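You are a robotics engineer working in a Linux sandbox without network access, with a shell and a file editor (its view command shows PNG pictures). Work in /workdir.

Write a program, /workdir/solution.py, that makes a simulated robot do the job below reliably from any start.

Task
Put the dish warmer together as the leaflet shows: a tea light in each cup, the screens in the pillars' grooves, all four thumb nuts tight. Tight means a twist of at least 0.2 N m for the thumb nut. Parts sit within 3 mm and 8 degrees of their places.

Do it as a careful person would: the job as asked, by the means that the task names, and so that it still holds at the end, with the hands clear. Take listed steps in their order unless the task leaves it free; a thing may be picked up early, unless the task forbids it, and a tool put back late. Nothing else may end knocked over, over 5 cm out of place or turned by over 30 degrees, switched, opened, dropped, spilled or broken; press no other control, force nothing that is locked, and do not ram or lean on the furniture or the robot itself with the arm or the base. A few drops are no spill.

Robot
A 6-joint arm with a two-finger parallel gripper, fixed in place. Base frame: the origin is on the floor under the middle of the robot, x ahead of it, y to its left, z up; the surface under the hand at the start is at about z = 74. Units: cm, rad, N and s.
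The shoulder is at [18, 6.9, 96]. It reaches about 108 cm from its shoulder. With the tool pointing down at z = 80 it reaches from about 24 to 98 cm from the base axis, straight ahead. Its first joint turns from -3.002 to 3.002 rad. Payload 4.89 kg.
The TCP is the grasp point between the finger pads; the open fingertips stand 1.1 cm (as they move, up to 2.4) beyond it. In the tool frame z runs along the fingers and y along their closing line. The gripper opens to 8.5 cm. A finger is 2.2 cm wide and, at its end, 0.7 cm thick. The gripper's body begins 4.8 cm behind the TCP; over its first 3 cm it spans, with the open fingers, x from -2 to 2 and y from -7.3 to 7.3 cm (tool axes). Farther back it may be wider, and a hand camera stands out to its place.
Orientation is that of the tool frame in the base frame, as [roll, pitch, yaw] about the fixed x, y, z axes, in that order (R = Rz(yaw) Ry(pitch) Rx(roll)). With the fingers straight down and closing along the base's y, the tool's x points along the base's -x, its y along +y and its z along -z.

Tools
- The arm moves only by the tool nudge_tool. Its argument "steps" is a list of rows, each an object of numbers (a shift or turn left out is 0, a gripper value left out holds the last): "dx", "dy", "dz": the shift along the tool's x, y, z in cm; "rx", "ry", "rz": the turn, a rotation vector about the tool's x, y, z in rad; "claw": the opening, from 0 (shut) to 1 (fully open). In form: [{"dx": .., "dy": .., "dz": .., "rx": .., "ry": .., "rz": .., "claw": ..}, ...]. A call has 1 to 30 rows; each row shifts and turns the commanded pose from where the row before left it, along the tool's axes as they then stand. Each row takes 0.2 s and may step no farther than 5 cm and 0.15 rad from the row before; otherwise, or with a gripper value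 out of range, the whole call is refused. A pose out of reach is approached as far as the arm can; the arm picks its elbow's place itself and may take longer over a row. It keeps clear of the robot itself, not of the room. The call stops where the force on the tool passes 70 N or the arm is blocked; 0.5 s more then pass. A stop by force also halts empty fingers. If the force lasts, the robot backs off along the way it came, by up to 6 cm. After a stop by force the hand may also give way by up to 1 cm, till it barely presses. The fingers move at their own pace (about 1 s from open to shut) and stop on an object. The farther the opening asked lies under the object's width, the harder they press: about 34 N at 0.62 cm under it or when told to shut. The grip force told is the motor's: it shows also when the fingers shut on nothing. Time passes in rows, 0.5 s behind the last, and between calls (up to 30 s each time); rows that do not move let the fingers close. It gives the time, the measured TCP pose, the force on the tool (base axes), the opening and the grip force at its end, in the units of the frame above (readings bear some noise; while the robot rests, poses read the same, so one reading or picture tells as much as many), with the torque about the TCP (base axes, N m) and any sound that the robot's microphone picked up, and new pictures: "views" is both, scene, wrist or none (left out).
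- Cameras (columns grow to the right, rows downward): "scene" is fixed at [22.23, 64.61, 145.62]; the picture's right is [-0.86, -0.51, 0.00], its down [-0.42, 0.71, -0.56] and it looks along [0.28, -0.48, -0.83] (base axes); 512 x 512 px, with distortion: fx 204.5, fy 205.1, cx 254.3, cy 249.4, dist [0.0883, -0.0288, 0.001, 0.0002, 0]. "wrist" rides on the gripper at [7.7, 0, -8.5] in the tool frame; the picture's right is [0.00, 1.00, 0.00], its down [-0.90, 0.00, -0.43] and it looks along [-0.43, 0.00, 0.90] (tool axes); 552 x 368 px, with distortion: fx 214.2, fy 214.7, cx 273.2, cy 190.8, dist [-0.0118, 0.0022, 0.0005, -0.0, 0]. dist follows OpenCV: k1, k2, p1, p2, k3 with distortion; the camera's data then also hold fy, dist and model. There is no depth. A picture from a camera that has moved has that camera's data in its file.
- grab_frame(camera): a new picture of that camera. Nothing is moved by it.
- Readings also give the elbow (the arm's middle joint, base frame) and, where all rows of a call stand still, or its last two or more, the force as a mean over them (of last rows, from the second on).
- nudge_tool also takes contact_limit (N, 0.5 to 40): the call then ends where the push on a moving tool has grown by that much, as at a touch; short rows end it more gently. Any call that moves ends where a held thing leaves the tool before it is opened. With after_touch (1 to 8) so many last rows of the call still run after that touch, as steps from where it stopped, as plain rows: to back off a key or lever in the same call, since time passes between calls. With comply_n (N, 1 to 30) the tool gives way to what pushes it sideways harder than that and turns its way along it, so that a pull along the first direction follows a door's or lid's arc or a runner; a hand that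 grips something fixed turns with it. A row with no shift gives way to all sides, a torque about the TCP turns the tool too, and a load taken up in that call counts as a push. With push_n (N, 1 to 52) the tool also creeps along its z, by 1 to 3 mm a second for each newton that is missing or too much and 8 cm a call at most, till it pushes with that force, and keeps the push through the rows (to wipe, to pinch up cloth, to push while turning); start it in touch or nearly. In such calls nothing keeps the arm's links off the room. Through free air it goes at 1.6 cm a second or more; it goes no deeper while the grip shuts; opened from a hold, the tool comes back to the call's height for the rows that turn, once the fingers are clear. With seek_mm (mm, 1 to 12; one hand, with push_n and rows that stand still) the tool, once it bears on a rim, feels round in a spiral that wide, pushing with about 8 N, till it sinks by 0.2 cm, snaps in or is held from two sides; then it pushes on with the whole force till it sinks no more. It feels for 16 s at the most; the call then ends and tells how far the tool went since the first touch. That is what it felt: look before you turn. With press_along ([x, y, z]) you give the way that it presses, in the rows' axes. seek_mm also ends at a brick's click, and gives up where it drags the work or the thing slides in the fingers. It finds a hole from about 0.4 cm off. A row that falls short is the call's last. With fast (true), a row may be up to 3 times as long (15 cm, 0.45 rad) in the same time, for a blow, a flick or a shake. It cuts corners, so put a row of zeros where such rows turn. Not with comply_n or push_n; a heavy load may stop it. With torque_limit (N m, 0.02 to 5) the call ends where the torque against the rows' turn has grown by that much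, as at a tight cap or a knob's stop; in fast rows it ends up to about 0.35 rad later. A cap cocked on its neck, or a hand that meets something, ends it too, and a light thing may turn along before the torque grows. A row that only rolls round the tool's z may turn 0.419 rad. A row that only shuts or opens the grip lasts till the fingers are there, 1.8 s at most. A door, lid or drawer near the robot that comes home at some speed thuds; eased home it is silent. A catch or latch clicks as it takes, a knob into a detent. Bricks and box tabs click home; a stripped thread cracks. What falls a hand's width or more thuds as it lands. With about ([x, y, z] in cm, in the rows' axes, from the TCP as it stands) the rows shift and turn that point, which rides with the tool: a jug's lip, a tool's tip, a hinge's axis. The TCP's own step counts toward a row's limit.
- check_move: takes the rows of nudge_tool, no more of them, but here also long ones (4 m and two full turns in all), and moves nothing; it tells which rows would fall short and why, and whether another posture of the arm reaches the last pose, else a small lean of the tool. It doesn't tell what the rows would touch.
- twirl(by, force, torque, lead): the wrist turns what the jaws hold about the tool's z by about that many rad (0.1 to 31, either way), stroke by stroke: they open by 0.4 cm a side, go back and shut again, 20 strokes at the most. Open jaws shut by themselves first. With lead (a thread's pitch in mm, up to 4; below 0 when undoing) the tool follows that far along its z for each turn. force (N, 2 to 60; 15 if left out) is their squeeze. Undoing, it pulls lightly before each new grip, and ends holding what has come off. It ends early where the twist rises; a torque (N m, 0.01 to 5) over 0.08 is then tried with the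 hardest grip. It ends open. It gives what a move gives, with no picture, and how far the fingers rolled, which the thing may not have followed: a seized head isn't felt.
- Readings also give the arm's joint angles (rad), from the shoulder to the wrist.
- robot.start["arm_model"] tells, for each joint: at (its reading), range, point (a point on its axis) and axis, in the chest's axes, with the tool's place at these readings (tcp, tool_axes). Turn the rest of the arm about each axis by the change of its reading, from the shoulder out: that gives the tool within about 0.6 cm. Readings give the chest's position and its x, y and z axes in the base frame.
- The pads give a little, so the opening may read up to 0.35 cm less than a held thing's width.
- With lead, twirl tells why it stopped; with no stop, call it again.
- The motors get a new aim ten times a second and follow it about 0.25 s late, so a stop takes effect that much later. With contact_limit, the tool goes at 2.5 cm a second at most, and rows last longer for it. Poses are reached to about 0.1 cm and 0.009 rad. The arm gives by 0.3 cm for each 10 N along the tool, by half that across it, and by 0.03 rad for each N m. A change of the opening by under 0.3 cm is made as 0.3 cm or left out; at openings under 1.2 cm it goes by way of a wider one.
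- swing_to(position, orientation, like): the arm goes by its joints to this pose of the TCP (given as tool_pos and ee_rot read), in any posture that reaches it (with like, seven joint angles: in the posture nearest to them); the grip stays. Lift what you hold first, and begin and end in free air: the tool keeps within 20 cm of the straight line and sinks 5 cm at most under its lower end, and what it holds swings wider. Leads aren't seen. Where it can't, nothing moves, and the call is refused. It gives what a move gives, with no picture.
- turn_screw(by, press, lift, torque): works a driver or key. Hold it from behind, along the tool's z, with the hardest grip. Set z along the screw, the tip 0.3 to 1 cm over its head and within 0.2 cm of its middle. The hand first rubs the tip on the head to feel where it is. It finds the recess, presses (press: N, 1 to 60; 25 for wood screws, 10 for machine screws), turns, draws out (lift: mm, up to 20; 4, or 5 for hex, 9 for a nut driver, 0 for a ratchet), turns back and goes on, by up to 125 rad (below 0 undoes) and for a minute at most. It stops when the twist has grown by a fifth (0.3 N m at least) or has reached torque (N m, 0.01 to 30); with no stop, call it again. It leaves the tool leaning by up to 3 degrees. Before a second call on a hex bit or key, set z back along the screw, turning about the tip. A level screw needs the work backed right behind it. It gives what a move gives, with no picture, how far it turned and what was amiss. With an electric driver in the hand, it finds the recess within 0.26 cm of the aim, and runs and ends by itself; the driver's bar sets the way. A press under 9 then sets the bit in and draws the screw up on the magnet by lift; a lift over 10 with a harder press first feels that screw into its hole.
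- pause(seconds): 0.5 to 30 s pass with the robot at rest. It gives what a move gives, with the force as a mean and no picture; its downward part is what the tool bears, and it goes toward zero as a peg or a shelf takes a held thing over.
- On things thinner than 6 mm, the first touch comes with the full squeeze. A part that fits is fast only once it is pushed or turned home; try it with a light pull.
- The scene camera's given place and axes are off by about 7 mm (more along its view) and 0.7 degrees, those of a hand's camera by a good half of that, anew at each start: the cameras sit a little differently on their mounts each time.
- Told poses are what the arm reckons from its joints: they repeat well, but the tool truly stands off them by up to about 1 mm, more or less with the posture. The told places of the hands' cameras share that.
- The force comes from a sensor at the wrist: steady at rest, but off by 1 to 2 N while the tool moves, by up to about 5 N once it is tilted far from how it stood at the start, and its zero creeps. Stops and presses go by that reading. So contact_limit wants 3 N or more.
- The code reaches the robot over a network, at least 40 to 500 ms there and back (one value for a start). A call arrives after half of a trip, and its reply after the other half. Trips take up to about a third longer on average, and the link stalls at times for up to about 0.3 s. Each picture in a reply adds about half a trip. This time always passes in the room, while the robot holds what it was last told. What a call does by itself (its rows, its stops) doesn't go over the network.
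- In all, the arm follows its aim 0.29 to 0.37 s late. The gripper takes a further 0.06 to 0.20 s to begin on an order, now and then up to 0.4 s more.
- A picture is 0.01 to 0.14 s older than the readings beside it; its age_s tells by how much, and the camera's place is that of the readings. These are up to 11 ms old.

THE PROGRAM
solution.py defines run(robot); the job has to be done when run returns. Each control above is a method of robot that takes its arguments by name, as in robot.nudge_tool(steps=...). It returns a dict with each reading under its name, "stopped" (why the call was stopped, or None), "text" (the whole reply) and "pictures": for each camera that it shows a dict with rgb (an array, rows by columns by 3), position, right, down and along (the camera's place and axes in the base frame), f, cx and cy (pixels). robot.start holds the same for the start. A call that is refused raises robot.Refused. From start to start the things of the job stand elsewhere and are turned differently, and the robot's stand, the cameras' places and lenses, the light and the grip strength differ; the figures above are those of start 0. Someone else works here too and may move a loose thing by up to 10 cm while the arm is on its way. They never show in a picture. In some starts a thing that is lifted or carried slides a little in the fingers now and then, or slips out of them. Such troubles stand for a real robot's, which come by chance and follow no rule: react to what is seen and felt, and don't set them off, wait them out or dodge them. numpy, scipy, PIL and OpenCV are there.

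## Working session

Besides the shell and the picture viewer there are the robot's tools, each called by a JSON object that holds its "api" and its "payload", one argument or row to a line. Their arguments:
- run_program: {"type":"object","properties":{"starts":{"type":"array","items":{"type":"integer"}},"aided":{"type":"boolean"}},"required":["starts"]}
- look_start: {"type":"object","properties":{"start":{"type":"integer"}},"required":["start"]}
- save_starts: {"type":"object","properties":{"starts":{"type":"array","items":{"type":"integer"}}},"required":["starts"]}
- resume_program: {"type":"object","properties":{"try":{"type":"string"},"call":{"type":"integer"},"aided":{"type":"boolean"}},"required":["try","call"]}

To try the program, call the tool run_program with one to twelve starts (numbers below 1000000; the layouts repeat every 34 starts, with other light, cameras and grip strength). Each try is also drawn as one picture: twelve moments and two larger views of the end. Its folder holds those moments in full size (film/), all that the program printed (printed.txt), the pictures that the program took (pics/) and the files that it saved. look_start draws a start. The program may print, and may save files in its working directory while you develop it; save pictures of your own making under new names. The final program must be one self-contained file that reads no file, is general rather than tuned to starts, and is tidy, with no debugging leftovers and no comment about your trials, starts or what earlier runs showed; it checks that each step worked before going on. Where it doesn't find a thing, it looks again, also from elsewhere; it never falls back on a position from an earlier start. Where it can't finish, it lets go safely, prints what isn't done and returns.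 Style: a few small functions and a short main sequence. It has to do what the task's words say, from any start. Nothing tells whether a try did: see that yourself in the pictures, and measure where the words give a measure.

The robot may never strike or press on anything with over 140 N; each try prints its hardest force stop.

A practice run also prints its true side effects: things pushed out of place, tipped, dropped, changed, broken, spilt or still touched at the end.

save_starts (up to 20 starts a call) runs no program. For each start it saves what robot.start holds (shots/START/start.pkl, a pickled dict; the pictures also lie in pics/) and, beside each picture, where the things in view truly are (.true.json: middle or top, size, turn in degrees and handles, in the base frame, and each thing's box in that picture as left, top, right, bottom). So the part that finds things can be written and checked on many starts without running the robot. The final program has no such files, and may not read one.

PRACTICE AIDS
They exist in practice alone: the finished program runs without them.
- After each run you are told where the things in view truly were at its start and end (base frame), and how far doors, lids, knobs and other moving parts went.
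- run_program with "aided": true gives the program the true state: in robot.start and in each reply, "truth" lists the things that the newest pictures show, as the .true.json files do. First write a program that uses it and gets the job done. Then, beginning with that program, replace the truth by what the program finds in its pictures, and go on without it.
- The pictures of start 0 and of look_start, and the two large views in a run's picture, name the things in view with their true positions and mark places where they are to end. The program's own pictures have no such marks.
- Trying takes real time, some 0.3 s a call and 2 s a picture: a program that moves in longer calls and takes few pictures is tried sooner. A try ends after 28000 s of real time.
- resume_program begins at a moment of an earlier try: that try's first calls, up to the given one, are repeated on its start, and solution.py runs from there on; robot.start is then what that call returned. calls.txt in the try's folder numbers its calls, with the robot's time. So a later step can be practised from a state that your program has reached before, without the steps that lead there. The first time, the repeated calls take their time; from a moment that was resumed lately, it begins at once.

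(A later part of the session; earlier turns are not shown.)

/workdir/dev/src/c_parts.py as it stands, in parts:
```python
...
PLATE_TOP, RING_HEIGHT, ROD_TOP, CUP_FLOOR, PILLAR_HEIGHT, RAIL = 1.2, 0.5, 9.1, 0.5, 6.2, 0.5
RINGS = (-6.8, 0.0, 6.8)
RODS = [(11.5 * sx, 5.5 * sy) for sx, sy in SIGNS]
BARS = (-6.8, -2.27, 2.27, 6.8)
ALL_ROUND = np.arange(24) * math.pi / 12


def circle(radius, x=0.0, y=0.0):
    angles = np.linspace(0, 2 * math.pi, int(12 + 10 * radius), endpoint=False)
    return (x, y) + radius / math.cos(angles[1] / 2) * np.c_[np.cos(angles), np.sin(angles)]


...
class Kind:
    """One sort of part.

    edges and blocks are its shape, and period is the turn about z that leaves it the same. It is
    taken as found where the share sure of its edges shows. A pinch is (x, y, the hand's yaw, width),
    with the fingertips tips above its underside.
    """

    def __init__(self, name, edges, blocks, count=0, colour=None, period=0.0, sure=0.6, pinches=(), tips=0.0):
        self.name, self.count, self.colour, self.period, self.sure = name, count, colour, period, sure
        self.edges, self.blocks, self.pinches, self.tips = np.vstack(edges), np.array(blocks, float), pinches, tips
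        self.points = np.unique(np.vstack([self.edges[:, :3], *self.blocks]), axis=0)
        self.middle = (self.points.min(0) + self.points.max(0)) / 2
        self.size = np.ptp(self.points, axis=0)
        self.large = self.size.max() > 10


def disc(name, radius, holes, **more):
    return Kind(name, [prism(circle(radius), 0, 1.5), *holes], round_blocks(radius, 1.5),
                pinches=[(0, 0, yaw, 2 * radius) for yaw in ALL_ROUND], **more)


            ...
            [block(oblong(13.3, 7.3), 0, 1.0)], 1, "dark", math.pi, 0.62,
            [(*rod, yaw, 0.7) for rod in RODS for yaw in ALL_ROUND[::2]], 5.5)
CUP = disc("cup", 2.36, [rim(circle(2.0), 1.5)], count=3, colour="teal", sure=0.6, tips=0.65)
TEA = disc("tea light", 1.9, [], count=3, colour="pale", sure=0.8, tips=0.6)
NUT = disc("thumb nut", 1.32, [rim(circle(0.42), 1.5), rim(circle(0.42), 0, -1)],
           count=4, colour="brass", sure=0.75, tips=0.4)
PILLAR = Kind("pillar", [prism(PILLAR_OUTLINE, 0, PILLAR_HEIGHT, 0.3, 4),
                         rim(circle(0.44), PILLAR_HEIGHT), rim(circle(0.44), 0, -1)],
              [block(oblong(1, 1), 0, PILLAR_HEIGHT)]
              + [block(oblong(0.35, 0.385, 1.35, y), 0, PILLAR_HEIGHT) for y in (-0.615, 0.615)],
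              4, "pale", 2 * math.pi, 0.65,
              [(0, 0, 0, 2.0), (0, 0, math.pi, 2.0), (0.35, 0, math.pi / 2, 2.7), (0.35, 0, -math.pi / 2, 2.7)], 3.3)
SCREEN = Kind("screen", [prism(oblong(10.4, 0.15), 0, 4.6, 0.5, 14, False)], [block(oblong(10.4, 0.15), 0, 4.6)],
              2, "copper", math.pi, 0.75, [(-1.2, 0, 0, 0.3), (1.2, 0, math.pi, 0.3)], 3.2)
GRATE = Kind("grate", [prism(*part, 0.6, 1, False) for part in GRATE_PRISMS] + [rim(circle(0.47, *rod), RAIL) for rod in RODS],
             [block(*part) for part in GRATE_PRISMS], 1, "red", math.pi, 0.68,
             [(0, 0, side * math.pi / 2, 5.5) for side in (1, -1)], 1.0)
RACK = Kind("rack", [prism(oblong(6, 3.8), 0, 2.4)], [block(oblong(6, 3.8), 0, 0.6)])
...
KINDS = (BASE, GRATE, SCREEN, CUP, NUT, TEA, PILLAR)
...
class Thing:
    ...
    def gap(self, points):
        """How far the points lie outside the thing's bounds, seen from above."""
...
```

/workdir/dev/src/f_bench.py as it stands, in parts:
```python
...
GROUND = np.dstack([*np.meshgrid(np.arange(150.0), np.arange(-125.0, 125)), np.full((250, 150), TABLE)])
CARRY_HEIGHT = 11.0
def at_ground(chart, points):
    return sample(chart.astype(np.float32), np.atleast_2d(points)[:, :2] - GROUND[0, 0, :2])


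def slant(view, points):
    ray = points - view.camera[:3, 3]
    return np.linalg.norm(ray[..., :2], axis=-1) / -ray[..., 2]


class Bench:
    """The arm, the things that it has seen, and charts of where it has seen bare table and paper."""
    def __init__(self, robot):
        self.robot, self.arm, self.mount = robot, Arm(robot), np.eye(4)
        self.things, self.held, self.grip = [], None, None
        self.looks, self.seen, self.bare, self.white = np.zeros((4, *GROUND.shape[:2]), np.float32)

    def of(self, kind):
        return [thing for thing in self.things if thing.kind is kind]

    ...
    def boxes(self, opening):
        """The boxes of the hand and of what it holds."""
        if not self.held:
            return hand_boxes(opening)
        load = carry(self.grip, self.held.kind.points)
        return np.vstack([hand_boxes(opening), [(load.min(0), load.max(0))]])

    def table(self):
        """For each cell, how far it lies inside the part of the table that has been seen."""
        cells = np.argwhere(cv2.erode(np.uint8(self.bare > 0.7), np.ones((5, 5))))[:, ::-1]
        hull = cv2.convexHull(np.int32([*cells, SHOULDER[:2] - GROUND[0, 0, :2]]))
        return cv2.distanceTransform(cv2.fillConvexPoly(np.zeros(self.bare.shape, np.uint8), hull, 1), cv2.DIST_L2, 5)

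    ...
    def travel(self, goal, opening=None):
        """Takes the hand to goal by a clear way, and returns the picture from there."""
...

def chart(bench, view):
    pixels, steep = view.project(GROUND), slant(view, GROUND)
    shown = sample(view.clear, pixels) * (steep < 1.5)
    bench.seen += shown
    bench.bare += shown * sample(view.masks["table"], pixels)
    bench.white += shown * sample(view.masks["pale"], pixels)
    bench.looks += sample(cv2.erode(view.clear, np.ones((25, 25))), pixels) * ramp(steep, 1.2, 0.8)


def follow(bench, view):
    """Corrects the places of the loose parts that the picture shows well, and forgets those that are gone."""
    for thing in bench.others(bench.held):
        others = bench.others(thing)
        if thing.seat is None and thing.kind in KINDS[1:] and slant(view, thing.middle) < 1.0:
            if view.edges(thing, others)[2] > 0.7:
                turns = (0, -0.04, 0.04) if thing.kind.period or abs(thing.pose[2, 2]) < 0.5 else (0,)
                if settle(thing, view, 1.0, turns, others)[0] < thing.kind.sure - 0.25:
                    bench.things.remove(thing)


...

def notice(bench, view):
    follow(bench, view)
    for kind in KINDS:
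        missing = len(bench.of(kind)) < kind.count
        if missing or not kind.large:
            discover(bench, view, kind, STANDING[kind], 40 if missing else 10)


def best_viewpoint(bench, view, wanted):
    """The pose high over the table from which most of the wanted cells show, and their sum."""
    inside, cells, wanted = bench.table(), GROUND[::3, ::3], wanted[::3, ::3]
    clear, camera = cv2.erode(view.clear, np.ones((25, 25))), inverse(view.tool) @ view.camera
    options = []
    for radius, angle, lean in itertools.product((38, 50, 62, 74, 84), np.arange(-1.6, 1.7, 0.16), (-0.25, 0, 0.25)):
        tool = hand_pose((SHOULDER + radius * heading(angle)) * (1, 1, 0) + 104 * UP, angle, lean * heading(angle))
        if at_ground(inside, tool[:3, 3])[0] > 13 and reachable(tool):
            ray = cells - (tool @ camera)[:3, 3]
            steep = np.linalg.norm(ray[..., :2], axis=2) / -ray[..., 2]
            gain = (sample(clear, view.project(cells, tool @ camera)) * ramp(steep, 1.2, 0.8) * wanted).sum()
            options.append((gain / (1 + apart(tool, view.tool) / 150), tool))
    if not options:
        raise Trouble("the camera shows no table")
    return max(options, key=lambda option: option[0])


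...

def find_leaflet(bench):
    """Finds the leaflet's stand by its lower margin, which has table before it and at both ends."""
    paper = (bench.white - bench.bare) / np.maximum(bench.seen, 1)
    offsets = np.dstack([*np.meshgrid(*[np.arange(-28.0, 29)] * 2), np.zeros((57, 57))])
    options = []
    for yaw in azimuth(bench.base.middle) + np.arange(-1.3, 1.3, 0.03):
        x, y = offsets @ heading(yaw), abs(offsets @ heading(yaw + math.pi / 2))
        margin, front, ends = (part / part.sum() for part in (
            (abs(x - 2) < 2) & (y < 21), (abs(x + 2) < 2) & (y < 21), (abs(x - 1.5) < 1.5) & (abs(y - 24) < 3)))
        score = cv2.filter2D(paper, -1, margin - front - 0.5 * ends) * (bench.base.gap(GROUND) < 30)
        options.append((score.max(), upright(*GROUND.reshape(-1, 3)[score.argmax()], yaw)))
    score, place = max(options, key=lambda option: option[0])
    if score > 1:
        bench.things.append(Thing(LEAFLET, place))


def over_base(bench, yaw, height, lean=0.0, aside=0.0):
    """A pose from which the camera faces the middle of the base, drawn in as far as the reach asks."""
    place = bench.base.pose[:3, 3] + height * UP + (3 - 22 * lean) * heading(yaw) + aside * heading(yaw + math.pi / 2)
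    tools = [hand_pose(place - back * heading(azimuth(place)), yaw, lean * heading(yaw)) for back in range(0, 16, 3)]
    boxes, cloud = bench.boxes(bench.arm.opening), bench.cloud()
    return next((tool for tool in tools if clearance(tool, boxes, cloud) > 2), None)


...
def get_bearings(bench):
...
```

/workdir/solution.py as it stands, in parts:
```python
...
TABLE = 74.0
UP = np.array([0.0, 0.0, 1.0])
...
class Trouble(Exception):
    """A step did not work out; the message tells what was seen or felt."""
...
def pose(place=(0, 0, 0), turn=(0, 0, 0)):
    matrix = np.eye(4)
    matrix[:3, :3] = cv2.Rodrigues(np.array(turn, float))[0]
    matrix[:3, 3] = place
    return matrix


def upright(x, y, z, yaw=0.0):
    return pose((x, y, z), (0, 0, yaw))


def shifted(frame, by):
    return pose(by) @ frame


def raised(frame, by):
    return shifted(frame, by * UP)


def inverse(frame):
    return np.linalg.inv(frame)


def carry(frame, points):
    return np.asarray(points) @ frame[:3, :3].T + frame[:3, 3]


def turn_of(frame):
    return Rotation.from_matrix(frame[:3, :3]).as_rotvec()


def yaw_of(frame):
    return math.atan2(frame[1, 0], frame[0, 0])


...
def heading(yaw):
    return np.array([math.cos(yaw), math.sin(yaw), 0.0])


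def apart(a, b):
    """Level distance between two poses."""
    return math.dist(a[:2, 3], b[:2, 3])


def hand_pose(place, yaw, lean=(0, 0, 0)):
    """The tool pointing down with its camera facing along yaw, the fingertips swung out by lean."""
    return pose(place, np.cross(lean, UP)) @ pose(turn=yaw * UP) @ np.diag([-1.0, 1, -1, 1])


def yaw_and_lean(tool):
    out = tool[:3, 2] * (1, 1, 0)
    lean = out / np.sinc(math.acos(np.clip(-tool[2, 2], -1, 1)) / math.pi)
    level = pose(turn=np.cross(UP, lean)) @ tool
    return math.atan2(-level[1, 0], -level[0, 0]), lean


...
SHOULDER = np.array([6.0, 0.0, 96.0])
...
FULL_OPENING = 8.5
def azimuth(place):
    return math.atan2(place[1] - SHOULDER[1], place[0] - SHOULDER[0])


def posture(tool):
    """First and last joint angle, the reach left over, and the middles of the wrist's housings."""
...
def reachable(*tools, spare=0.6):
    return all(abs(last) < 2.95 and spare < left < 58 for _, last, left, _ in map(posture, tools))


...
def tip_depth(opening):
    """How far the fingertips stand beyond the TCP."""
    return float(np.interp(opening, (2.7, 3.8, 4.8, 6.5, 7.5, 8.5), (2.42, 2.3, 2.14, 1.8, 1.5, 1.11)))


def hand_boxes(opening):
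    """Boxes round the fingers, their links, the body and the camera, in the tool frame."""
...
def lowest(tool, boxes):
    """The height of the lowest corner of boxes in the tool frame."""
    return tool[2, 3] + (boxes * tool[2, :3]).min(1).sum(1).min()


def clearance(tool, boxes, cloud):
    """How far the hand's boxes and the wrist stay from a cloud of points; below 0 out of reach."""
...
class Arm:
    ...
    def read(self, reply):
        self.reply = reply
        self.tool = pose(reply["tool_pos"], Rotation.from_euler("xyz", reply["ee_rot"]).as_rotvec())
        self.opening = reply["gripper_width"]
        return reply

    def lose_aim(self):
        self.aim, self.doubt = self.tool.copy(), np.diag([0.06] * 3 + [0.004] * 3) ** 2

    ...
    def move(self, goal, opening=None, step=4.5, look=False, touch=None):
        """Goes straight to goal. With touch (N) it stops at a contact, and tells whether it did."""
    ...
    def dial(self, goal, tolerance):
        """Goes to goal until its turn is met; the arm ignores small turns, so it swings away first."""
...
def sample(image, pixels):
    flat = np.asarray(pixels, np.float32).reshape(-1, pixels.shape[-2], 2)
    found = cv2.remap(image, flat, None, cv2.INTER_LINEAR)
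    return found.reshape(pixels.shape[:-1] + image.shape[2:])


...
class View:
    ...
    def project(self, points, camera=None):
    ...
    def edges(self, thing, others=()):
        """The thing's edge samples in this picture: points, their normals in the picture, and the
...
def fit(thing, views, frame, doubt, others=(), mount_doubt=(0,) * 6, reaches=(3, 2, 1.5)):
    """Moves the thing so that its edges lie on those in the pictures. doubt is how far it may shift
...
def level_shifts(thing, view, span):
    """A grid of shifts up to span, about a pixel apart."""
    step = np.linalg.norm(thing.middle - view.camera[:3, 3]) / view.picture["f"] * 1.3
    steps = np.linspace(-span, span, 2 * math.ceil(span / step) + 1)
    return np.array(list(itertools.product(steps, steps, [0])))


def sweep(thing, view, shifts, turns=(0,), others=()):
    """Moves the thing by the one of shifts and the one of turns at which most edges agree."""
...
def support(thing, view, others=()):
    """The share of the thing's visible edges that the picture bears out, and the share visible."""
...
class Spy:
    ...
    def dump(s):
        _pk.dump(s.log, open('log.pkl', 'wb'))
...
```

View /workdir/dev/out/a.jpg

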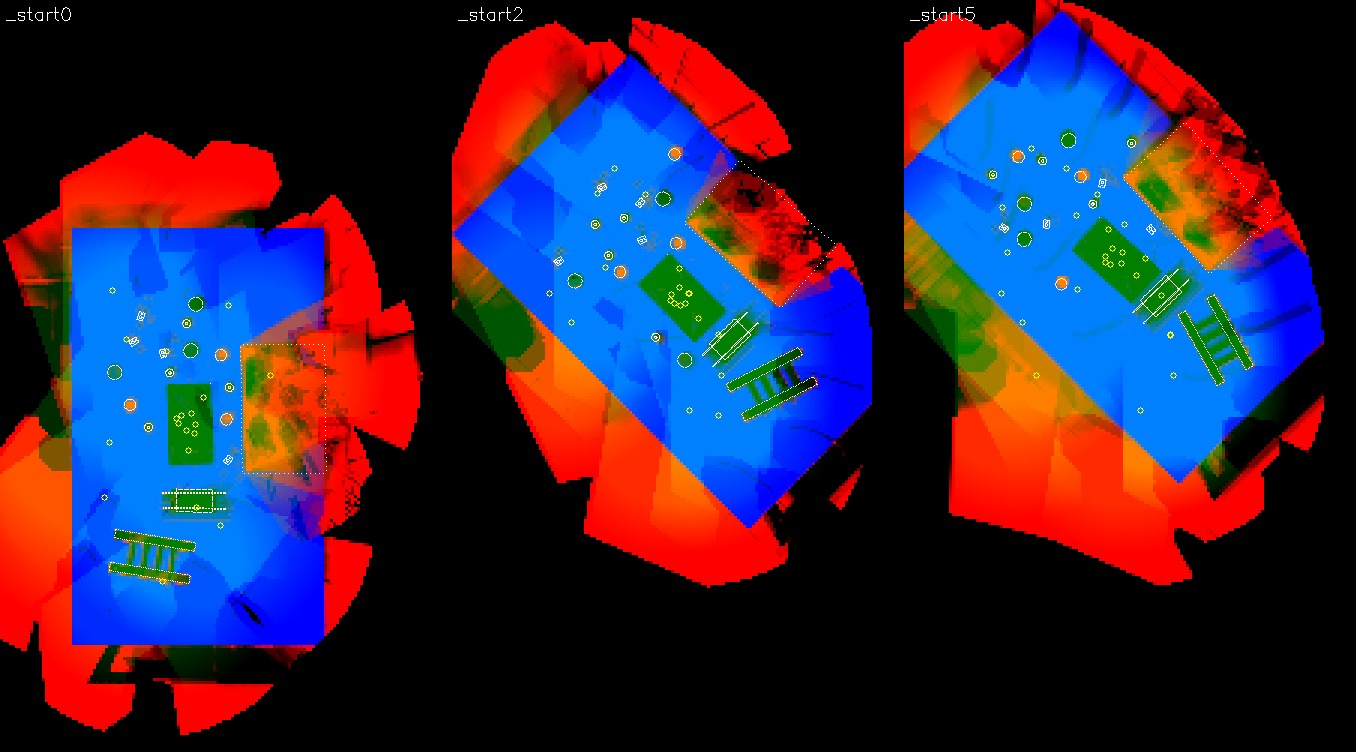

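View /workdir/dev/out/b.jpg

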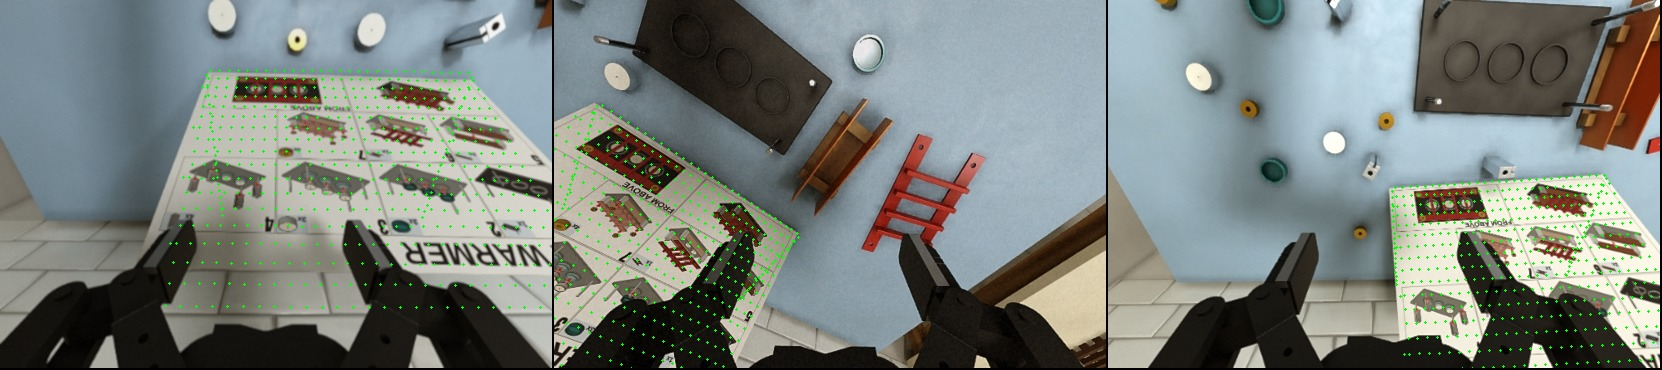

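```bash
cd /workdir; python - <<'E'
p='/workdir/dev/src/f_bench.py'; s=open(p).read()
s=s.replace("self.looks, self.seen, self.bare, self.white = np.zeros((4,","self.seen, self.bare, self.white = np.zeros((3,")
s=s.replace('''def slant(view, points):
    ray = points - view.camera[:3, 3]''','''def slant(camera, points):
    ray = points - camera[:3, 3]''').replace("slant(view, ","slant(view.camera, ")
s=s.replace("cv2.convexHull(np.int32([*cells, SHOULDER[:2] - GROUND[0, 0, :2]]))","cv2.convexHull(np.int32([*cells, *circle(25, *(SHOULDER - GROUND[0, 0])[:2])]))")
a=s.index('def chart'); b=s.index('def follow')
s=s[:a]+'''def chart(bench, view):
    pixels = view.project(GROUND)
    shown = sample(view.clear, pixels) * (slant(view.camera, GROUND) < 1.5)
    bench.seen += shown
    bench.bare += shown * sample(view.masks["table"], pixels)
    bench.white += shown * sample(view.masks["pale"], pixels)


'''+s[b:]
a=s.index('def best_viewpoint'); b=s.index('def find_leaflet')
s=s[:a]+'''def viewpoints(bench):
    """Poses high over the table, clear of its walls."""
    inside = bench.table()
    for radius, angle, lean in itertools.product((38, 50, 62, 74, 84), np.arange(-1.6, 1.7, 0.16), (-0.25, 0, 0.25)):
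        tool = hand_pose((SHOULDER + radius * heading(angle)) * (1, 1, 0) + 104 * UP, angle, lean * heading(angle))
        if reachable(tool) and at_ground(inside, [tool[:3, 3], *posture(tool)[3]]).min() > 13:
            yield tool


def survey(bench, enough, tries=25):
    """Looks down on the table, round the known parts first and ever more steeply, until enough()."""
    view, cells = bench.view(), GROUND[::3, ::3]
    clear, on_hand = cv2.erode(view.clear, np.ones((25, 25))), inverse(view.tool) @ view.camera

    def slants(tool):
        steep = slant(tool @ on_hand, cells)
        return np.where((sample(clear, view.project(cells, tool @ on_hand)) > 0.5) & (steep < 1.0), steep, 3.0)

    best = slants(view.tool)
    for _ in range(tries):
        chart(bench, view)
        notice(bench, view)
        gaps = [thing.gap(cells) for thing in bench.things if thing.kind in KINDS]
        wanted = np.exp(-(np.min(gaps, axis=0) / 22) ** 2) + 0.02 if gaps else 1
        wanted *= ((bench.table() > 0) | (bench.seen < 0.5))[::3, ::3]
        gains = [(np.sum(wanted * np.maximum(best - slants(tool), 0)), tool) for tool in viewpoints(bench)]
        if not gains:
            raise Trouble("the camera shows no table")
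        gain, tool = max(gains, key=lambda option: option[0] / (150 + apart(option[1], view.tool)))
        if enough() and np.sum(wanted * (best - slants(tool) > 1.5)) < 15:
            return
        view = bench.travel(tool, FULL_OPENING)
        best = np.minimum(best, slants(tool))


'''+s[b:]
s=s.replace("def follow(bench, view):","def follow(bench, view, target=None):").replace("if view.edges(thing, others)[2] > 0.7:","if view.edges(thing, others)[2] > (0.2 if thing is target else 0.7):")
s=s.replace("and slant(view.camera, thing.middle) < 1.0:","and (thing is target or slant(view.camera, thing.middle) < 1.0):")
s=s.replace("def notice(bench, view):\n    follow(bench, view)","def notice(bench, view, target=None):\n    follow(bench, view, target)")
open(p,'w').write(s)
p='/workdir/dev/src/c_parts.py'; s=open(p).read()
s=s.replace('''A pinch is (x, y, the hand's yaw, width),
    with the fingertips tips above its underside.''','''A pinch is (x, y, the height of the
    fingertips, the hand's yaw, width); it is carried by its pinches and may be dragged by its handles.''')
s=s.replace("pinches=(), tips=0.0):","pinches=(), handles=()):").replace("self.edges, self.blocks, self.pinches, self.tips = np.vstack(edges), np.array(blocks, float), pinches, tips","self.edges, self.blocks, self.pinches, self.handles = np.vstack(edges), np.array(blocks, float), pinches, handles")
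s=s.replace("def disc(name, radius, holes, **more):","def disc(name, radius, holes, tips, **more):").replace("(0, 0, yaw, 2 * radius)","(0, 0, tips, yaw, 2 * radius)")
s=s.replace("[(*rod, yaw, 0.7) for rod in RODS for yaw in ALL_ROUND[::2]], 5.5)","handles=[(*rod, 5.5, yaw, 0.7) for rod in RODS for yaw in ALL_ROUND[::2]])")
s=s.replace("[(0, 0, 0, 2.0), (0, 0, math.pi, 2.0), (0.35, 0, math.pi / 2, 2.7), (0.35, 0, -math.pi / 2, 2.7)], 3.3)","[(0, 0, 3.3, yaw, 2.0) for yaw in LENGTHWISE] + [(0.35, 0, 3.3, yaw, 2.7) for yaw in CROSSWISE])")
s=s.replace("[(-1.2, 0, 0, 0.3), (1.2, 0, math.pi, 0.3)], 3.2)","[(-1.2 * math.cos(yaw), 0, 3.2, yaw, 0.3) for yaw in LENGTHWISE])")
s=s.replace("[(0, 0, side * math.pi / 2, 5.5) for side in (1, -1)], 1.0)","""[(0, 0, 1.0, yaw, 5.5) for yaw in CROSSWISE],
             [(x, y, 1.0, yaw, 1.0) for x in BARS[::3] for y in (-2.5, 0, 2.5) for yaw in CROSSWISE]
             + [(*rod, 0.12, yaw, 2.8) for rod in RODS for yaw in LENGTHWISE])""")
s=s.replace("ALL_ROUND = np.arange(24) * math.pi / 12\n","ALL_ROUND, LENGTHWISE, CROSSWISE = np.arange(24) * math.pi / 12, (0, math.pi), (math.pi / 2, -math.pi / 2)\n")
open(p,'w').write(s)
E
cat > dev/src/g_hand.py <<'E'
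# ---------------------------------------------------------------- taking and putting down

ANY_LEAN = np.arange(-18, 18) * math.pi / 18
OPEN_BY, RELEASE_BY = 1.7, 1.1


def pinch_pose(kind, pinch, lean):
    """The tool in the part's frame, leaning about its closing line."""
    x, y, tips, yaw, width = pinch
    half = kind.middle[2]
    tip = (x, y, half + (tips - half) * math.cos(lean)) + math.sin(lean) * heading(yaw)
    return hand_pose(tip, yaw, lean * heading(yaw)) @ pose((0, 0, -tip_depth(width)))


def backed(tool):
    """The tool drawn back along itself, as far as the reach allows."""
    ways = [tool @ pose((0, 0, -back)) for back in (7, 5.5, 4)]
    return next((way for way in ways if reachable(way)), ways[-1])


def grips(bench, thing, goals, pinches, leans):
    """The ways to grip the thing so that the hand stays off the table here and at one of the goals."""
    def level(tool):
        return tool[2, 2] < -0.5 and abs(tool[2, 1]) < 0.2
    floors = [carry(place, thing.kind.points)[:, 2].min() for place in (thing.pose, *goals)]
    for pinch, lean in itertools.product(pinches, leans):
        start, fingers = pinch_pose(thing.kind, pinch, lean), hand_boxes(pinch[4])
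        if not (level(thing.pose @ start) and reachable(thing.pose @ start)):
            continue
        for goal, floor in zip(goals, floors[1:]):
            hold = start
            if level(goal @ hold):
                for place, under in ((thing.pose, floors[0]), (goal, floor)):
                    lift = max(0, under + min(0.25, pinch[2]) - lowest(place @ hold, fingers))
                    hold = inverse(place) @ raised(place @ hold, lift)
                if math.dist(hold[:3, 3], start[:3, 3]) < 1.5:
                    yield thing.pose @ hold, goal @ hold, pinch[4]


def best_grip(bench, thing, goals, pinches, leans):
    """The tool's pose at the thing and at a goal, and the width there, with the most room."""
    cloud, rooms = bench.cloud(thing), {}

    def room(tool, opening, above):
        key = (tool.round(2).tobytes(), opening)
        if key not in rooms:
            ways = raised(tool, above), raised(tool, 3), backed(tool)
            rooms[key] = min(clearance(way, hand_boxes(opening), cloud) for way in ways)
        return rooms[key]

    def effort(grip):
        here, there, width = grip
        return (sum(3 * math.acos(min(1, -tool[2, 2])) + 0.1 * posture(tool)[1] ** 2 for tool in (here, there))
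                + 0.15 * abs(posture(here)[1] - posture(bench.arm.tool)[1]) + width / 2
                + 0.1 * math.dist(carry(there, (7.7, 0, 0))[:2], bench.base.middle[:2]))

    best, most = None, 0.1
    for grip in sorted(grips(bench, thing, goals, pinches, leans), key=effort):
        free = min(room(grip[0], grip[2] + OPEN_BY, 0), room(grip[1], grip[2] + RELEASE_BY, 1.0), 1.0)
        if free > most + 0.02:
            best, most = grip, free
        if most == 1.0:
            break
    return best


def take(bench, thing, goals, pinches, leans=(0,)):
    """Looks at the thing from close by and grips it. Returns the goal that this grip suits."""
    arm, name = bench.arm, thing.kind.name
    for looks in range(6):
        grip = best_grip(bench, thing, goals, pinches, leans)
        if grip is None:
            raise Trouble(f"there is no room to grip the {name}")
        here, there, width = grip
        if looks and apart(backed(here), arm.tool) < 1.5 and np.linalg.norm(turn_of(here @ inverse(arm.tool))) < 0.15:
            break
        notice(bench, bench.travel(backed(here), width + OPEN_BY), thing)
        if thing not in bench.things:
            raise Trouble(f"the {name} is not where it was seen")
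    arm.move(backed(here), width + OPEN_BY)
    if arm.move(here, step=1.5, touch=6) and math.dist(arm.tool[:3, 3], here[:3, 3]) > 0.3:
        raise Trouble(f"the fingers met something over the {name}")
    arm.fingers(width - 0.4 if thing.kind is TEA else 0, look=True)
    if abs(arm.opening - width) > 0.35:
        raise Trouble(f"the fingers shut to {arm.opening:.1f} cm on the {name}")
    bench.held, bench.grip, thing.held, thing.seat = thing, inverse(here) @ thing.pose, True, None
    bench.grip[2, 3] += (inverse(arm.tool) @ here)[2, 3]
    fit_held(bench, bench.view(), (0.15, 0.08, 0.02, 0, 0, 0.01))
    return there @ inverse(here) @ thing.pose


def fit_held(bench, view, doubt):
    frame = view.tool.copy()
    frame[:3, 3] = carry(view.tool, (0, 0, tip_depth(bench.arm.opening) - 0.7))
    fit(bench.held, [view], frame, doubt, reaches=(4, 2, 1.5))
    bench.grip = inverse(view.tool) @ bench.held.pose


def check_held(bench, view):
    """Sees whether the part has slid in the fingers, and where it is now."""
    thing = bench.held
    before = thing.pose
    slides = [x * view.tool[:3, 0] - z * UP for x in (0, -0.1, 0.1) for z in np.arange(-0.1, 1.2, 0.1)]
    sweep(thing, view, np.array(slides))
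    if np.linalg.norm(view.project(thing.middle) - view.project(carry(before, thing.kind.middle))) < 1.5:
        thing.pose = before
        fit_held(bench, view, (0.04, 0.04, 0.02, 0, 0.003, 0.004))
    else:
        fit_held(bench, view, (0.12, 0.05, 0.15, 0, 0.04, 0.01))
    if support(thing, view)[0] < 0.3:
        raise Trouble(f"the {thing.kind.name} does not show in the fingers")


def let_go(bench):
    arm, thing = bench.arm, bench.held
    if thing:
        thing.pose, thing.held, bench.held = arm.tool @ bench.grip, False, None
    arm.fingers(arm.opening + RELEASE_BY)
    arm.move(backed(arm.aim), step=2, look=True)


def put_down(bench, goal):
    """Sets the held part on the table."""
    check_held(bench, bench.travel(raised(goal @ inverse(bench.grip), 3)))
    tool, thing = goal @ inverse(bench.grip), bench.held
    bench.arm.move(raised(tool, 1.2))
    bench.arm.move(raised(tool, -0.6), step=0.6, touch=4)
    let_go(bench)
    thing.pose = goal


def free_places(bench, thing):
    """Places on bare table in easy reach, the near and roomy ones first."""
    bare = cv2.erode(cv2.morphologyEx(np.uint8(bench.bare > 0.7), cv2.MORPH_CLOSE, np.ones((7, 7))), np.ones((15, 15)))
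    cells = GROUND[(bare > 0) & (bench.table() > 18) & (abs(np.linalg.norm(GROUND - SHOULDER, axis=2) - 65) < 18)]
    room = np.min([other.gap(cells) for other in bench.others(thing)], axis=0) - thing.kind.size.max() / 2
    return cells[np.argsort(np.linalg.norm(cells - thing.middle, axis=1) - 8 * np.minimum(room, 9))]


def fetch(bench, thing):
    """Stands a small part upright at a free place."""
    place = free_places(bench, thing)[0]
    ends = [np.eye(4)] + [pose((0, 0, thing.kind.size[2]), (math.pi, 0, 0))] * (thing.kind is PILLAR)
    goals = [upright(*place, yaw) @ end for yaw in ALL_ROUND[::3] for end in ends]
    goal = take(bench, thing, goals, thing.kind.pinches, ANY_LEAN)
    put_down(bench, goal)
    thing.pose = upright(*place, yaw_of(goal))


def drag(bench, thing, farthest, near_enough):
    """Draws a large part over the table, by the shortest clear way after which it is near_enough."""
    cloud = bench.cloud(thing)
    cloud = cloud[cloud[:, 2] < TABLE + thing.kind.size[2]]
    inward = azimuth(thing.middle) + math.pi
    ways = [length * heading(inward + turn) for length in np.linspace(0, farthest, 10)[1:]
            for turn in sorted(np.linspace(-1.2, 1.2, 13), key=abs)]
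    wanted = min(1.0, 0.9 * thing.gap(cloud).min())
    for way in ways:
        if near_enough(shifted(thing.pose, way)) and all(
                thing.gap(cloud - share * way).min() >= wanted for share in np.linspace(0.1, 1, 10)):
            take(bench, thing, [shifted(thing.pose, way)], [*thing.kind.pinches, *thing.kind.handles], ANY_LEAN)
            bench.arm.move(shifted(bench.arm.aim, way), step=1, touch=25)
            return let_go(bench)
    raise Trouble(f"there is no clear way to draw the {thing.kind.name} nearer")


E
cat > dev/src/h_job.py <<'E'
# ---------------------------------------------------------------- putting parts on the base

TRIALS = [np.zeros(3)] + [size * heading(turn * math.pi / 3) for size in (1, 2) for turn in (0, 2, 4, 3, 5, 1)]


def seated(bench, kind=None):
    return [thing for thing in bench.things if thing.seat is not None and kind in (None, thing.kind)]


def fit_base(bench, views):
    """Finds the base's exact place, and with it that of the parts on it."""
    base = bench.base
    others = bench.others(base)
    if support(base, views[0], others)[0] < 0.4:
        sweep(base, views[0], level_shifts(base, views[0], 1.2), (0, -0.04, 0.04), others)
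    fit(base, views, base.pose, (0.15, 0.15, 0, 0, 0, 0.01), others)
    for thing in seated(bench):
        thing.pose = base.pose @ thing.seat
    if max(support(base, view, others)[0] for view in views) < 0.35:
        raise Trouble("the base is not where it was seen")


def bring(bench, seat, entry):
    """Carries the held part over its seat, and measures both from there."""
    def hover():
        return raised(bench.base.pose @ seat @ inverse(bench.grip), entry + 2.5)
    middle = over_base(bench, yaw_and_lean(hover())[0], CARRY_HEIGHT + 4 + hover()[2, 3] - lowest(hover(), bench.boxes(8)))
    views = []
    for tool in (middle, hover()):
        if tool is not None:
            views.insert(0, bench.travel(tool))
            check_held(bench, views[0])
            fit_base(bench, views[:1])
    bench.arm.dial(hover(), 0.003 if bench.held.kind.large else 0.01)
    return bench.base.pose @ seat


def height_over(bench, goal):
    return (bench.arm.tool @ bench.grip)[2, 3] - goal[2, 3]


def lower(bench, goal, height, touch=None):
    """Shifts the held part to so far over goal, without turning it."""
    arm = bench.arm
    place = goal[:3, 3] + height * UP - (arm.tool @ bench.grip)[:3, 3] + arm.tool[:3, 3]
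    return arm.move(shifted(arm.aim, place - arm.aim[:3, 3]), step=1 if touch else 2, touch=touch)


def feel_in(bench, goal, entry, depth, steps=(0.12, 0.12, 0)):
    """Tries the part at goal and round it until it sinks by depth past the height entry."""
    for trial in TRIALS:
        place = shifted(goal, bench.base.pose[:3, :3] @ (trial * steps))
        lower(bench, place, entry + 0.5)
        if not lower(bench, place, entry - depth, touch=4) or height_over(bench, goal) < entry - 0.27:
            return place
        lower(bench, place, entry + 0.5)
    raise Trouble(f"the {bench.held.kind.name} does not go into its place")


def press_home(bench, place):
    for _ in range(3):
        lower(bench, place, -0.5, touch=5)
        if height_over(bench, place) < 0.35:
            return
    raise Trouble(f"the {bench.held.kind.name} sticks {height_over(bench, place):.1f} cm over its seat")


def put_cup(bench, seat):
    press_home(bench, feel_in(bench, bring(bench, seat, RING_HEIGHT), RING_HEIGHT, 0.6))


def put_tea(bench, seat):
    rim_height = 1.5 - CUP_FLOOR
    feel_in(bench, bring(bench, seat, rim_height), rim_height, 0.55)


def put_on_rods(bench, seat):
    entry = ROD_TOP - seat[2, 3]
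    press_home(bench, feel_in(bench, bring(bench, seat, entry), entry, 0.8))


def put_screen(bench, seat):
    goal = bring(bench, seat, PILLAR_HEIGHT)
    across = goal[:3, 1] * np.sign(goal[:3, 1] @ (bench.base.middle - goal[:3, 3]))
    for trial in TRIALS:
        lower(bench, shifted(goal, 0.6 * across), PILLAR_HEIGHT + 1.5)
        lower(bench, shifted(goal, 0.6 * across), PILLAR_HEIGHT - 1, touch=6)
        bench.grip = inverse(bench.arm.tool) @ shifted(bench.arm.tool @ bench.grip, (PILLAR_HEIGHT - height_over(bench, goal)) * UP)
        lower(bench, shifted(goal, 0.6 * across), PILLAR_HEIGHT + 0.6)
        place = shifted(goal, goal[:3, :3] @ (trial * (0.12, 0.07, 0)))
        lower(bench, place, PILLAR_HEIGHT + 0.5)
        idle = np.array(bench.arm.reply["ft_torque"])
        blocked = lower(bench, place, PILLAR_HEIGHT - 0.6, touch=4)
        twist = (np.array(bench.arm.reply["ft_torque"]) - idle) @ across
        print('   screen', blocked, round(twist, 2), bench.arm.reply["contact_force"])
        if not blocked and abs(twist) < 0.1:
            return press_home(bench, place)
        lower(bench, place, PILLAR_HEIGHT + 1.5)
    raise Trouble("the screen does not go into its grooves")


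def put_nut(bench, seat):
    entry = ROD_TOP - seat[2, 3]
    goal = feel_in(bench, bring(bench, seat, entry), entry, 0.8)
    for _ in range(4):
        reply = bench.arm.read(bench.robot.twirl(by=20, lead=1.25, torque=0.35))
        bench.arm.lose_aim()
        print('   twirl', reply['stopped'], round(height_over(bench, goal), 2), reply['contact_force'])
        if reply["stopped"]:
            break
    if "twist" not in reply["text"] or abs(height_over(bench, goal)) > 0.6:
        raise Trouble("the thumb nut does not screw down tight")


def check_seat(bench, thing, seat):
    """Looks at the part from two sides, and notes where on the base it sits."""
    thing.pose = bench.base.pose @ seat
    views, (yaw, _) = [bench.view()], yaw_and_lean(bench.arm.tool)
    height = max(bench.arm.tool[2, 3], TABLE + CARRY_HEIGHT + 3) + 6 * thing.kind.large
    spots = [hand_pose((*thing.middle[:2], height) + 2 * heading(yaw + turn), yaw + turn) for turn in (1.3, -1.3, 2.2, -2.2)]
    spots = [tool for tool in spots if clearance(tool, hand_boxes(FULL_OPENING), bench.cloud()) > 1.5]
    spots.sort(key=lambda tool: math.dist(carry(tool, (7.7, 0, 0)), bench.base.middle) + abs(posture(tool)[1]))
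    views += [bench.travel(tool, FULL_OPENING) for tool in spots[:1]]
    fit_base(bench, views)
    thing.pose, others = bench.base.pose @ seat, bench.others(thing)
    sweep(thing, views[-1], level_shifts(thing, views[-1], 0.4), (0,), others)
    fit(thing, views, thing.pose, (0.2, 0.2, 0.2, 0.04, 0.04, 0.1 * (thing.kind.period > 0)), others)
    off = inverse(bench.base.pose @ seat) @ thing.pose
    score = max(support(thing, view, others)[0] for view in views)
    print('  seat', thing.kind.name, off[:3, 3].round(2), turn_of(off).round(3), round(score, 2))
    if score < 0.45 or np.linalg.norm(off[:2, 3]) > 0.3 or abs(off[2, 3]) > 0.35 or np.linalg.norm(turn_of(off)) > 0.09:
        raise Trouble(f"the {thing.kind.name} does not show in its place")
    fit(thing, views, thing.pose, (0.1, 0.1, 0, 0, 0, 0), others)
    thing.seat = seat @ upright(*off[:2, 3], 0, yaw_of(off))
    thing.pose = bench.base.pose @ thing.seat


def pick_out(bench, kind):
    """The loose parts of this kind, the nearest first; looks for one if none is known."""
    def loose():
        return [thing for thing in bench.of(kind) if thing.seat is None]
    if not loose():
        survey(bench, loose)
    if not loose():
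        raise Trouble(f"no {kind.name} was found")
    return sorted(loose(), key=lambda thing: math.dist(thing.middle, SHOULDER))


def install(bench, kind, seat, put):
    period = kind.period or math.pi / 12
    seats = [seat @ pose(turn=turn * UP) for turn in np.arange(0, 6.2, period)]
    leans = (0, 0.17, -0.17, 0.35, -0.35) if kind is SCREEN else (0,)
    for _ in range(4):
        goals, things = [bench.base.pose @ seat for seat in seats], pick_out(bench, kind)
        thing = next((thing for thing in things if best_grip(bench, thing, goals, kind.pinches, leans)), None)
        if thing:
            goal = take(bench, thing, goals, kind.pinches, leans)
            seat = min(seats, key=lambda seat: np.linalg.norm(turn_of(bench.base.pose @ seat @ inverse(goal))))
            bench.arm.move(raised(bench.arm.aim, 3), step=1.5)
            put(bench, seat)
            let_go(bench)
            return check_seat(bench, thing, seat)
        if kind is GRATE:
            drag(bench, things[0], 27, lambda place: math.dist(place[:2, 3], SHOULDER[:2]) < 87)
        else:
            fetch(bench, things[0])
    raise Trouble(f"the {kind.name} cannot be gripped")


def steps(bench):
    for x in RINGS:
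        yield CUP, upright(x, 0, PLATE_TOP), put_cup
    for cup in seated(bench, CUP):
        yield TEA, upright(*cup.seat[:2, 3], PLATE_TOP + CUP_FLOOR), put_tea
    for x, y in RODS:
        yield PILLAR, upright(x, y, PLATE_TOP, math.pi * (x > 0)), put_on_rods
    for side in (1, -1):
        one, other = (carry(p.seat, (1.3, 0, 0)) for p in seated(bench, PILLAR) if p.seat[1, 3] * side > 0)
        yield SCREEN, upright(*(one + other) / 2, math.atan((one - other)[1] / (one - other)[0])), put_screen
    yield GRATE, upright(0, 0, PLATE_TOP + PILLAR_HEIGHT), put_on_rods
    for x, y in RODS:
        yield NUT, upright(x, y, PLATE_TOP + PILLAR_HEIGHT + RAIL), put_nut


def run(robot):
    bench = Bench(robot)
    get_bearings(bench)
    for kind, seat, put in steps(bench):
        for _ in range(3):
            try:
                install(bench, kind, seat, put)
                break
            except Trouble as trouble:
                print(f"{kind.name}: {trouble}")
                if "not where" not in str(trouble):
                    return
E
cat > dev/hooks.py <<'E'


# ================================================================ development only
import pickle as _pk, time as _time, builtins as _bi, traceback as _tb
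class Spy:
    def __init__(s, robot):
        s._r = robot; s.start = robot.start; s.Refused = robot.Refused; s.last = robot.start; s.n = 0; s.log = []; s.bench = None; s.truth = []
        s._keep(robot.start, 'start', {})
    def _keep(s, o, name, kw):
        if 'tool_pos' in o: s.last = o
        if o.get('truth'): s.truth = o['truth']
        e = {k: v for k, v in o.items() if k not in ('pictures', 'arm_model')}; e.update(n=s.n, call=name, kw=kw)
        e['stack'] = [f.name for f in _tb.extract_stack()[:-2] if f.name in globals() and f.name not in ('run', '_run')]
        if o.get('pictures') and 'wrist' in o['pictures']:
            e['pic'] = {k: v for k, v in o['pictures']['wrist'].items() if k != 'rgb'}
            e['state'] = {k: s.last[k] for k in ('tool_pos', 'ee_rot', 'gripper_width', 'clock')}
            e['png'] = cv2.imencode('.png', o['pictures']['wrist']['rgb'])[1]
            if s.bench: e['world'] = world(s.bench)
        s.log.append(e)
    def __getattr__(s, name):
        f = getattr(s._r, name)
        def call(**kw):
            o = f(**kw); s.n += 1; s._keep(o, name, kw); return o
        return call
def world(b):
    return dict(things=[(t.kind.name, t.pose.copy(), t.seat, t.held) for t in b.things], mount=b.mount, grip=b.grip)
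SPY = None
_LINES = []
def print(*a):
    line = f'[{SPY.n}] ' + ' '.join(map(str, a)); _LINES.append(line)
    if not str(a[0]).startswith(' '): _bi.print(line)
_init = Bench.__init__
def _spy_init(self, robot):
    _init(self, robot); SPY.bench = self
Bench.__init__ = _spy_init
_lower = lower
def lower(bench, goal, height, touch=None):
    r = _lower(bench, goal, height, touch)
    if touch: print('    lower', bench.held.kind.name, round(height, 2), '->', round(height_over(bench, goal), 2), r, bench.arm.reply['contact_force'], bench.arm.reply['ft_torque'])
    return r
_check_held = check_held
def check_held(bench, view):
    g = bench.grip.copy()
    try: _check_held(bench, view)
    finally: print('    held', (bench.grip[:3, 3] - g[:3, 3]).round(2), turn_of(bench.grip @ inverse(g)).round(3), np.round(support(bench.held, view), 2), 'at', bench.grip[:3, 3].round(2))
_fit_base = fit_base
def fit_base(bench, views):
    g = bench.base.pose.copy()
    try: _fit_base(bench, views)
    finally: d = inverse(g) @ bench.base.pose; print('    base', d[:2, 3].round(2), round(yaw_of(d), 4), np.round(support(bench.base, views[0], bench.others(bench.base)), 2))
_run = run
def run(robot):
    global SPY
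    SPY = Spy(robot); t = _time.process_time()
    try:
        _run(SPY)
    finally:
        b = SPY.bench
        _pk.dump(SPY.log, open('log.pkl', 'wb')); _pk.dump(dict(world(b), seen=b.seen, bare=b.bare, white=b.white), open('state.pkl', 'wb'))
        _bi.print('cpu', round(_time.process_time() - t), 'seated', len(seated(b))); open('lines.txt', 'w').write('\n'.join(_LINES) + '\n')
E
cat dev/src/*.py dev/hooks.py > solution.py; python -c "import solution"
```

```text
(no output)
```

{"api": "run_program", "payload": {
  "starts": [1],
  "aided": true
}}

```text
start 1: the program ran to its end; ended at 305 s after 113 calls; force stops 0; side effects: none; picture: runs/015_start1/film.png
truly, at the start (base frame, cm): warmer base middle [65.2, -27.0, 78.5], turned -134.0 degrees; candle cup middle [48.1, -41.5, 74.7], turned 10.0 degrees; tea light middle [61.6, -48.0, 74.9], turned 3.0 degrees; candle cup middle [71.7, -41.9, 74.7], turned 23.0 degrees; tea light middle [42.4, -57.1, 74.9], turned 70.0 degrees; candle cup middle [27.9, -40.4, 74.7], turned 51.0 degrees; tea light middle [41.4, -45.3, 74.9], turned 127.0 degrees; grooved pillar middle [49.3, -12.8, 77.1], turned 128.0 degrees; grooved pillar middle [77.7, -36.8, 77.1], turned 108.0 degrees; grooved pillar middle [60.9, -56.6, 77.1], turned -58.0 degrees; grooved pillar middle [22.6, -30.2, 77.1], turned 145.0 degrees; wind screen middle [83.4, -14.1, 76.9], turned -45.0 degrees; wind screen middle [79.9, -17.6, 76.9], turned -45.0 degrees; top grate middle [99.3, -11.5, 75.1], turned 139.0 degrees; thumb nut middle [56.2, -44.6, 74.7], turned 167.0 degrees; thumb nut middle [51.5, -58.8, 74.7], turned -103.0 degrees
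truly, at the end (base frame, cm): warmer base middle [65.2, -27.0, 78.5], turned -134.0 degrees; candle cup middle [65.1, -27.0, 75.9], turned 87.0 degrees; tea light middle [61.6, -48.0, 74.9], turned 3.0 degrees; candle cup middle [69.9, -22.2, 75.9], turned 156.0 degrees; tea light middle [69.9, -22.2, 76.6], turned 146.0 degrees; candle cup middle [60.4, -31.9, 76.0], turned -55.0 degrees; tea light middle [65.2, -27.1, 76.6], turned 145.0 degrees; grooved pillar middle [49.3, -12.8, 77.1], turned 128.0 degrees; grooved pillar middle [77.7, -36.8, 77.1], turned 108.0 degrees; grooved pillar middle [60.9, -56.6, 77.1], turned -58.0 degrees; grooved pillar middle [22.6, -30.2, 77.1], turned 145.0 degrees; wind screen middle [83.4, -14.1, 76.9], turned -45.0 degrees; wind screen middle [79.9, -17.6, 76.9], turned -45.0 degrees; top grate middle [99.3, -11.5, 75.1], turned 139.0 degrees; thumb nut middle [56.2, -44.6, 74.7], turned 167.0 degrees; thumb nut middle [51.5, -58.8, 74.7], turned -103.0 degrees
[113] tea light: the tea light does not show in its place
cpu 57 seated 4
```

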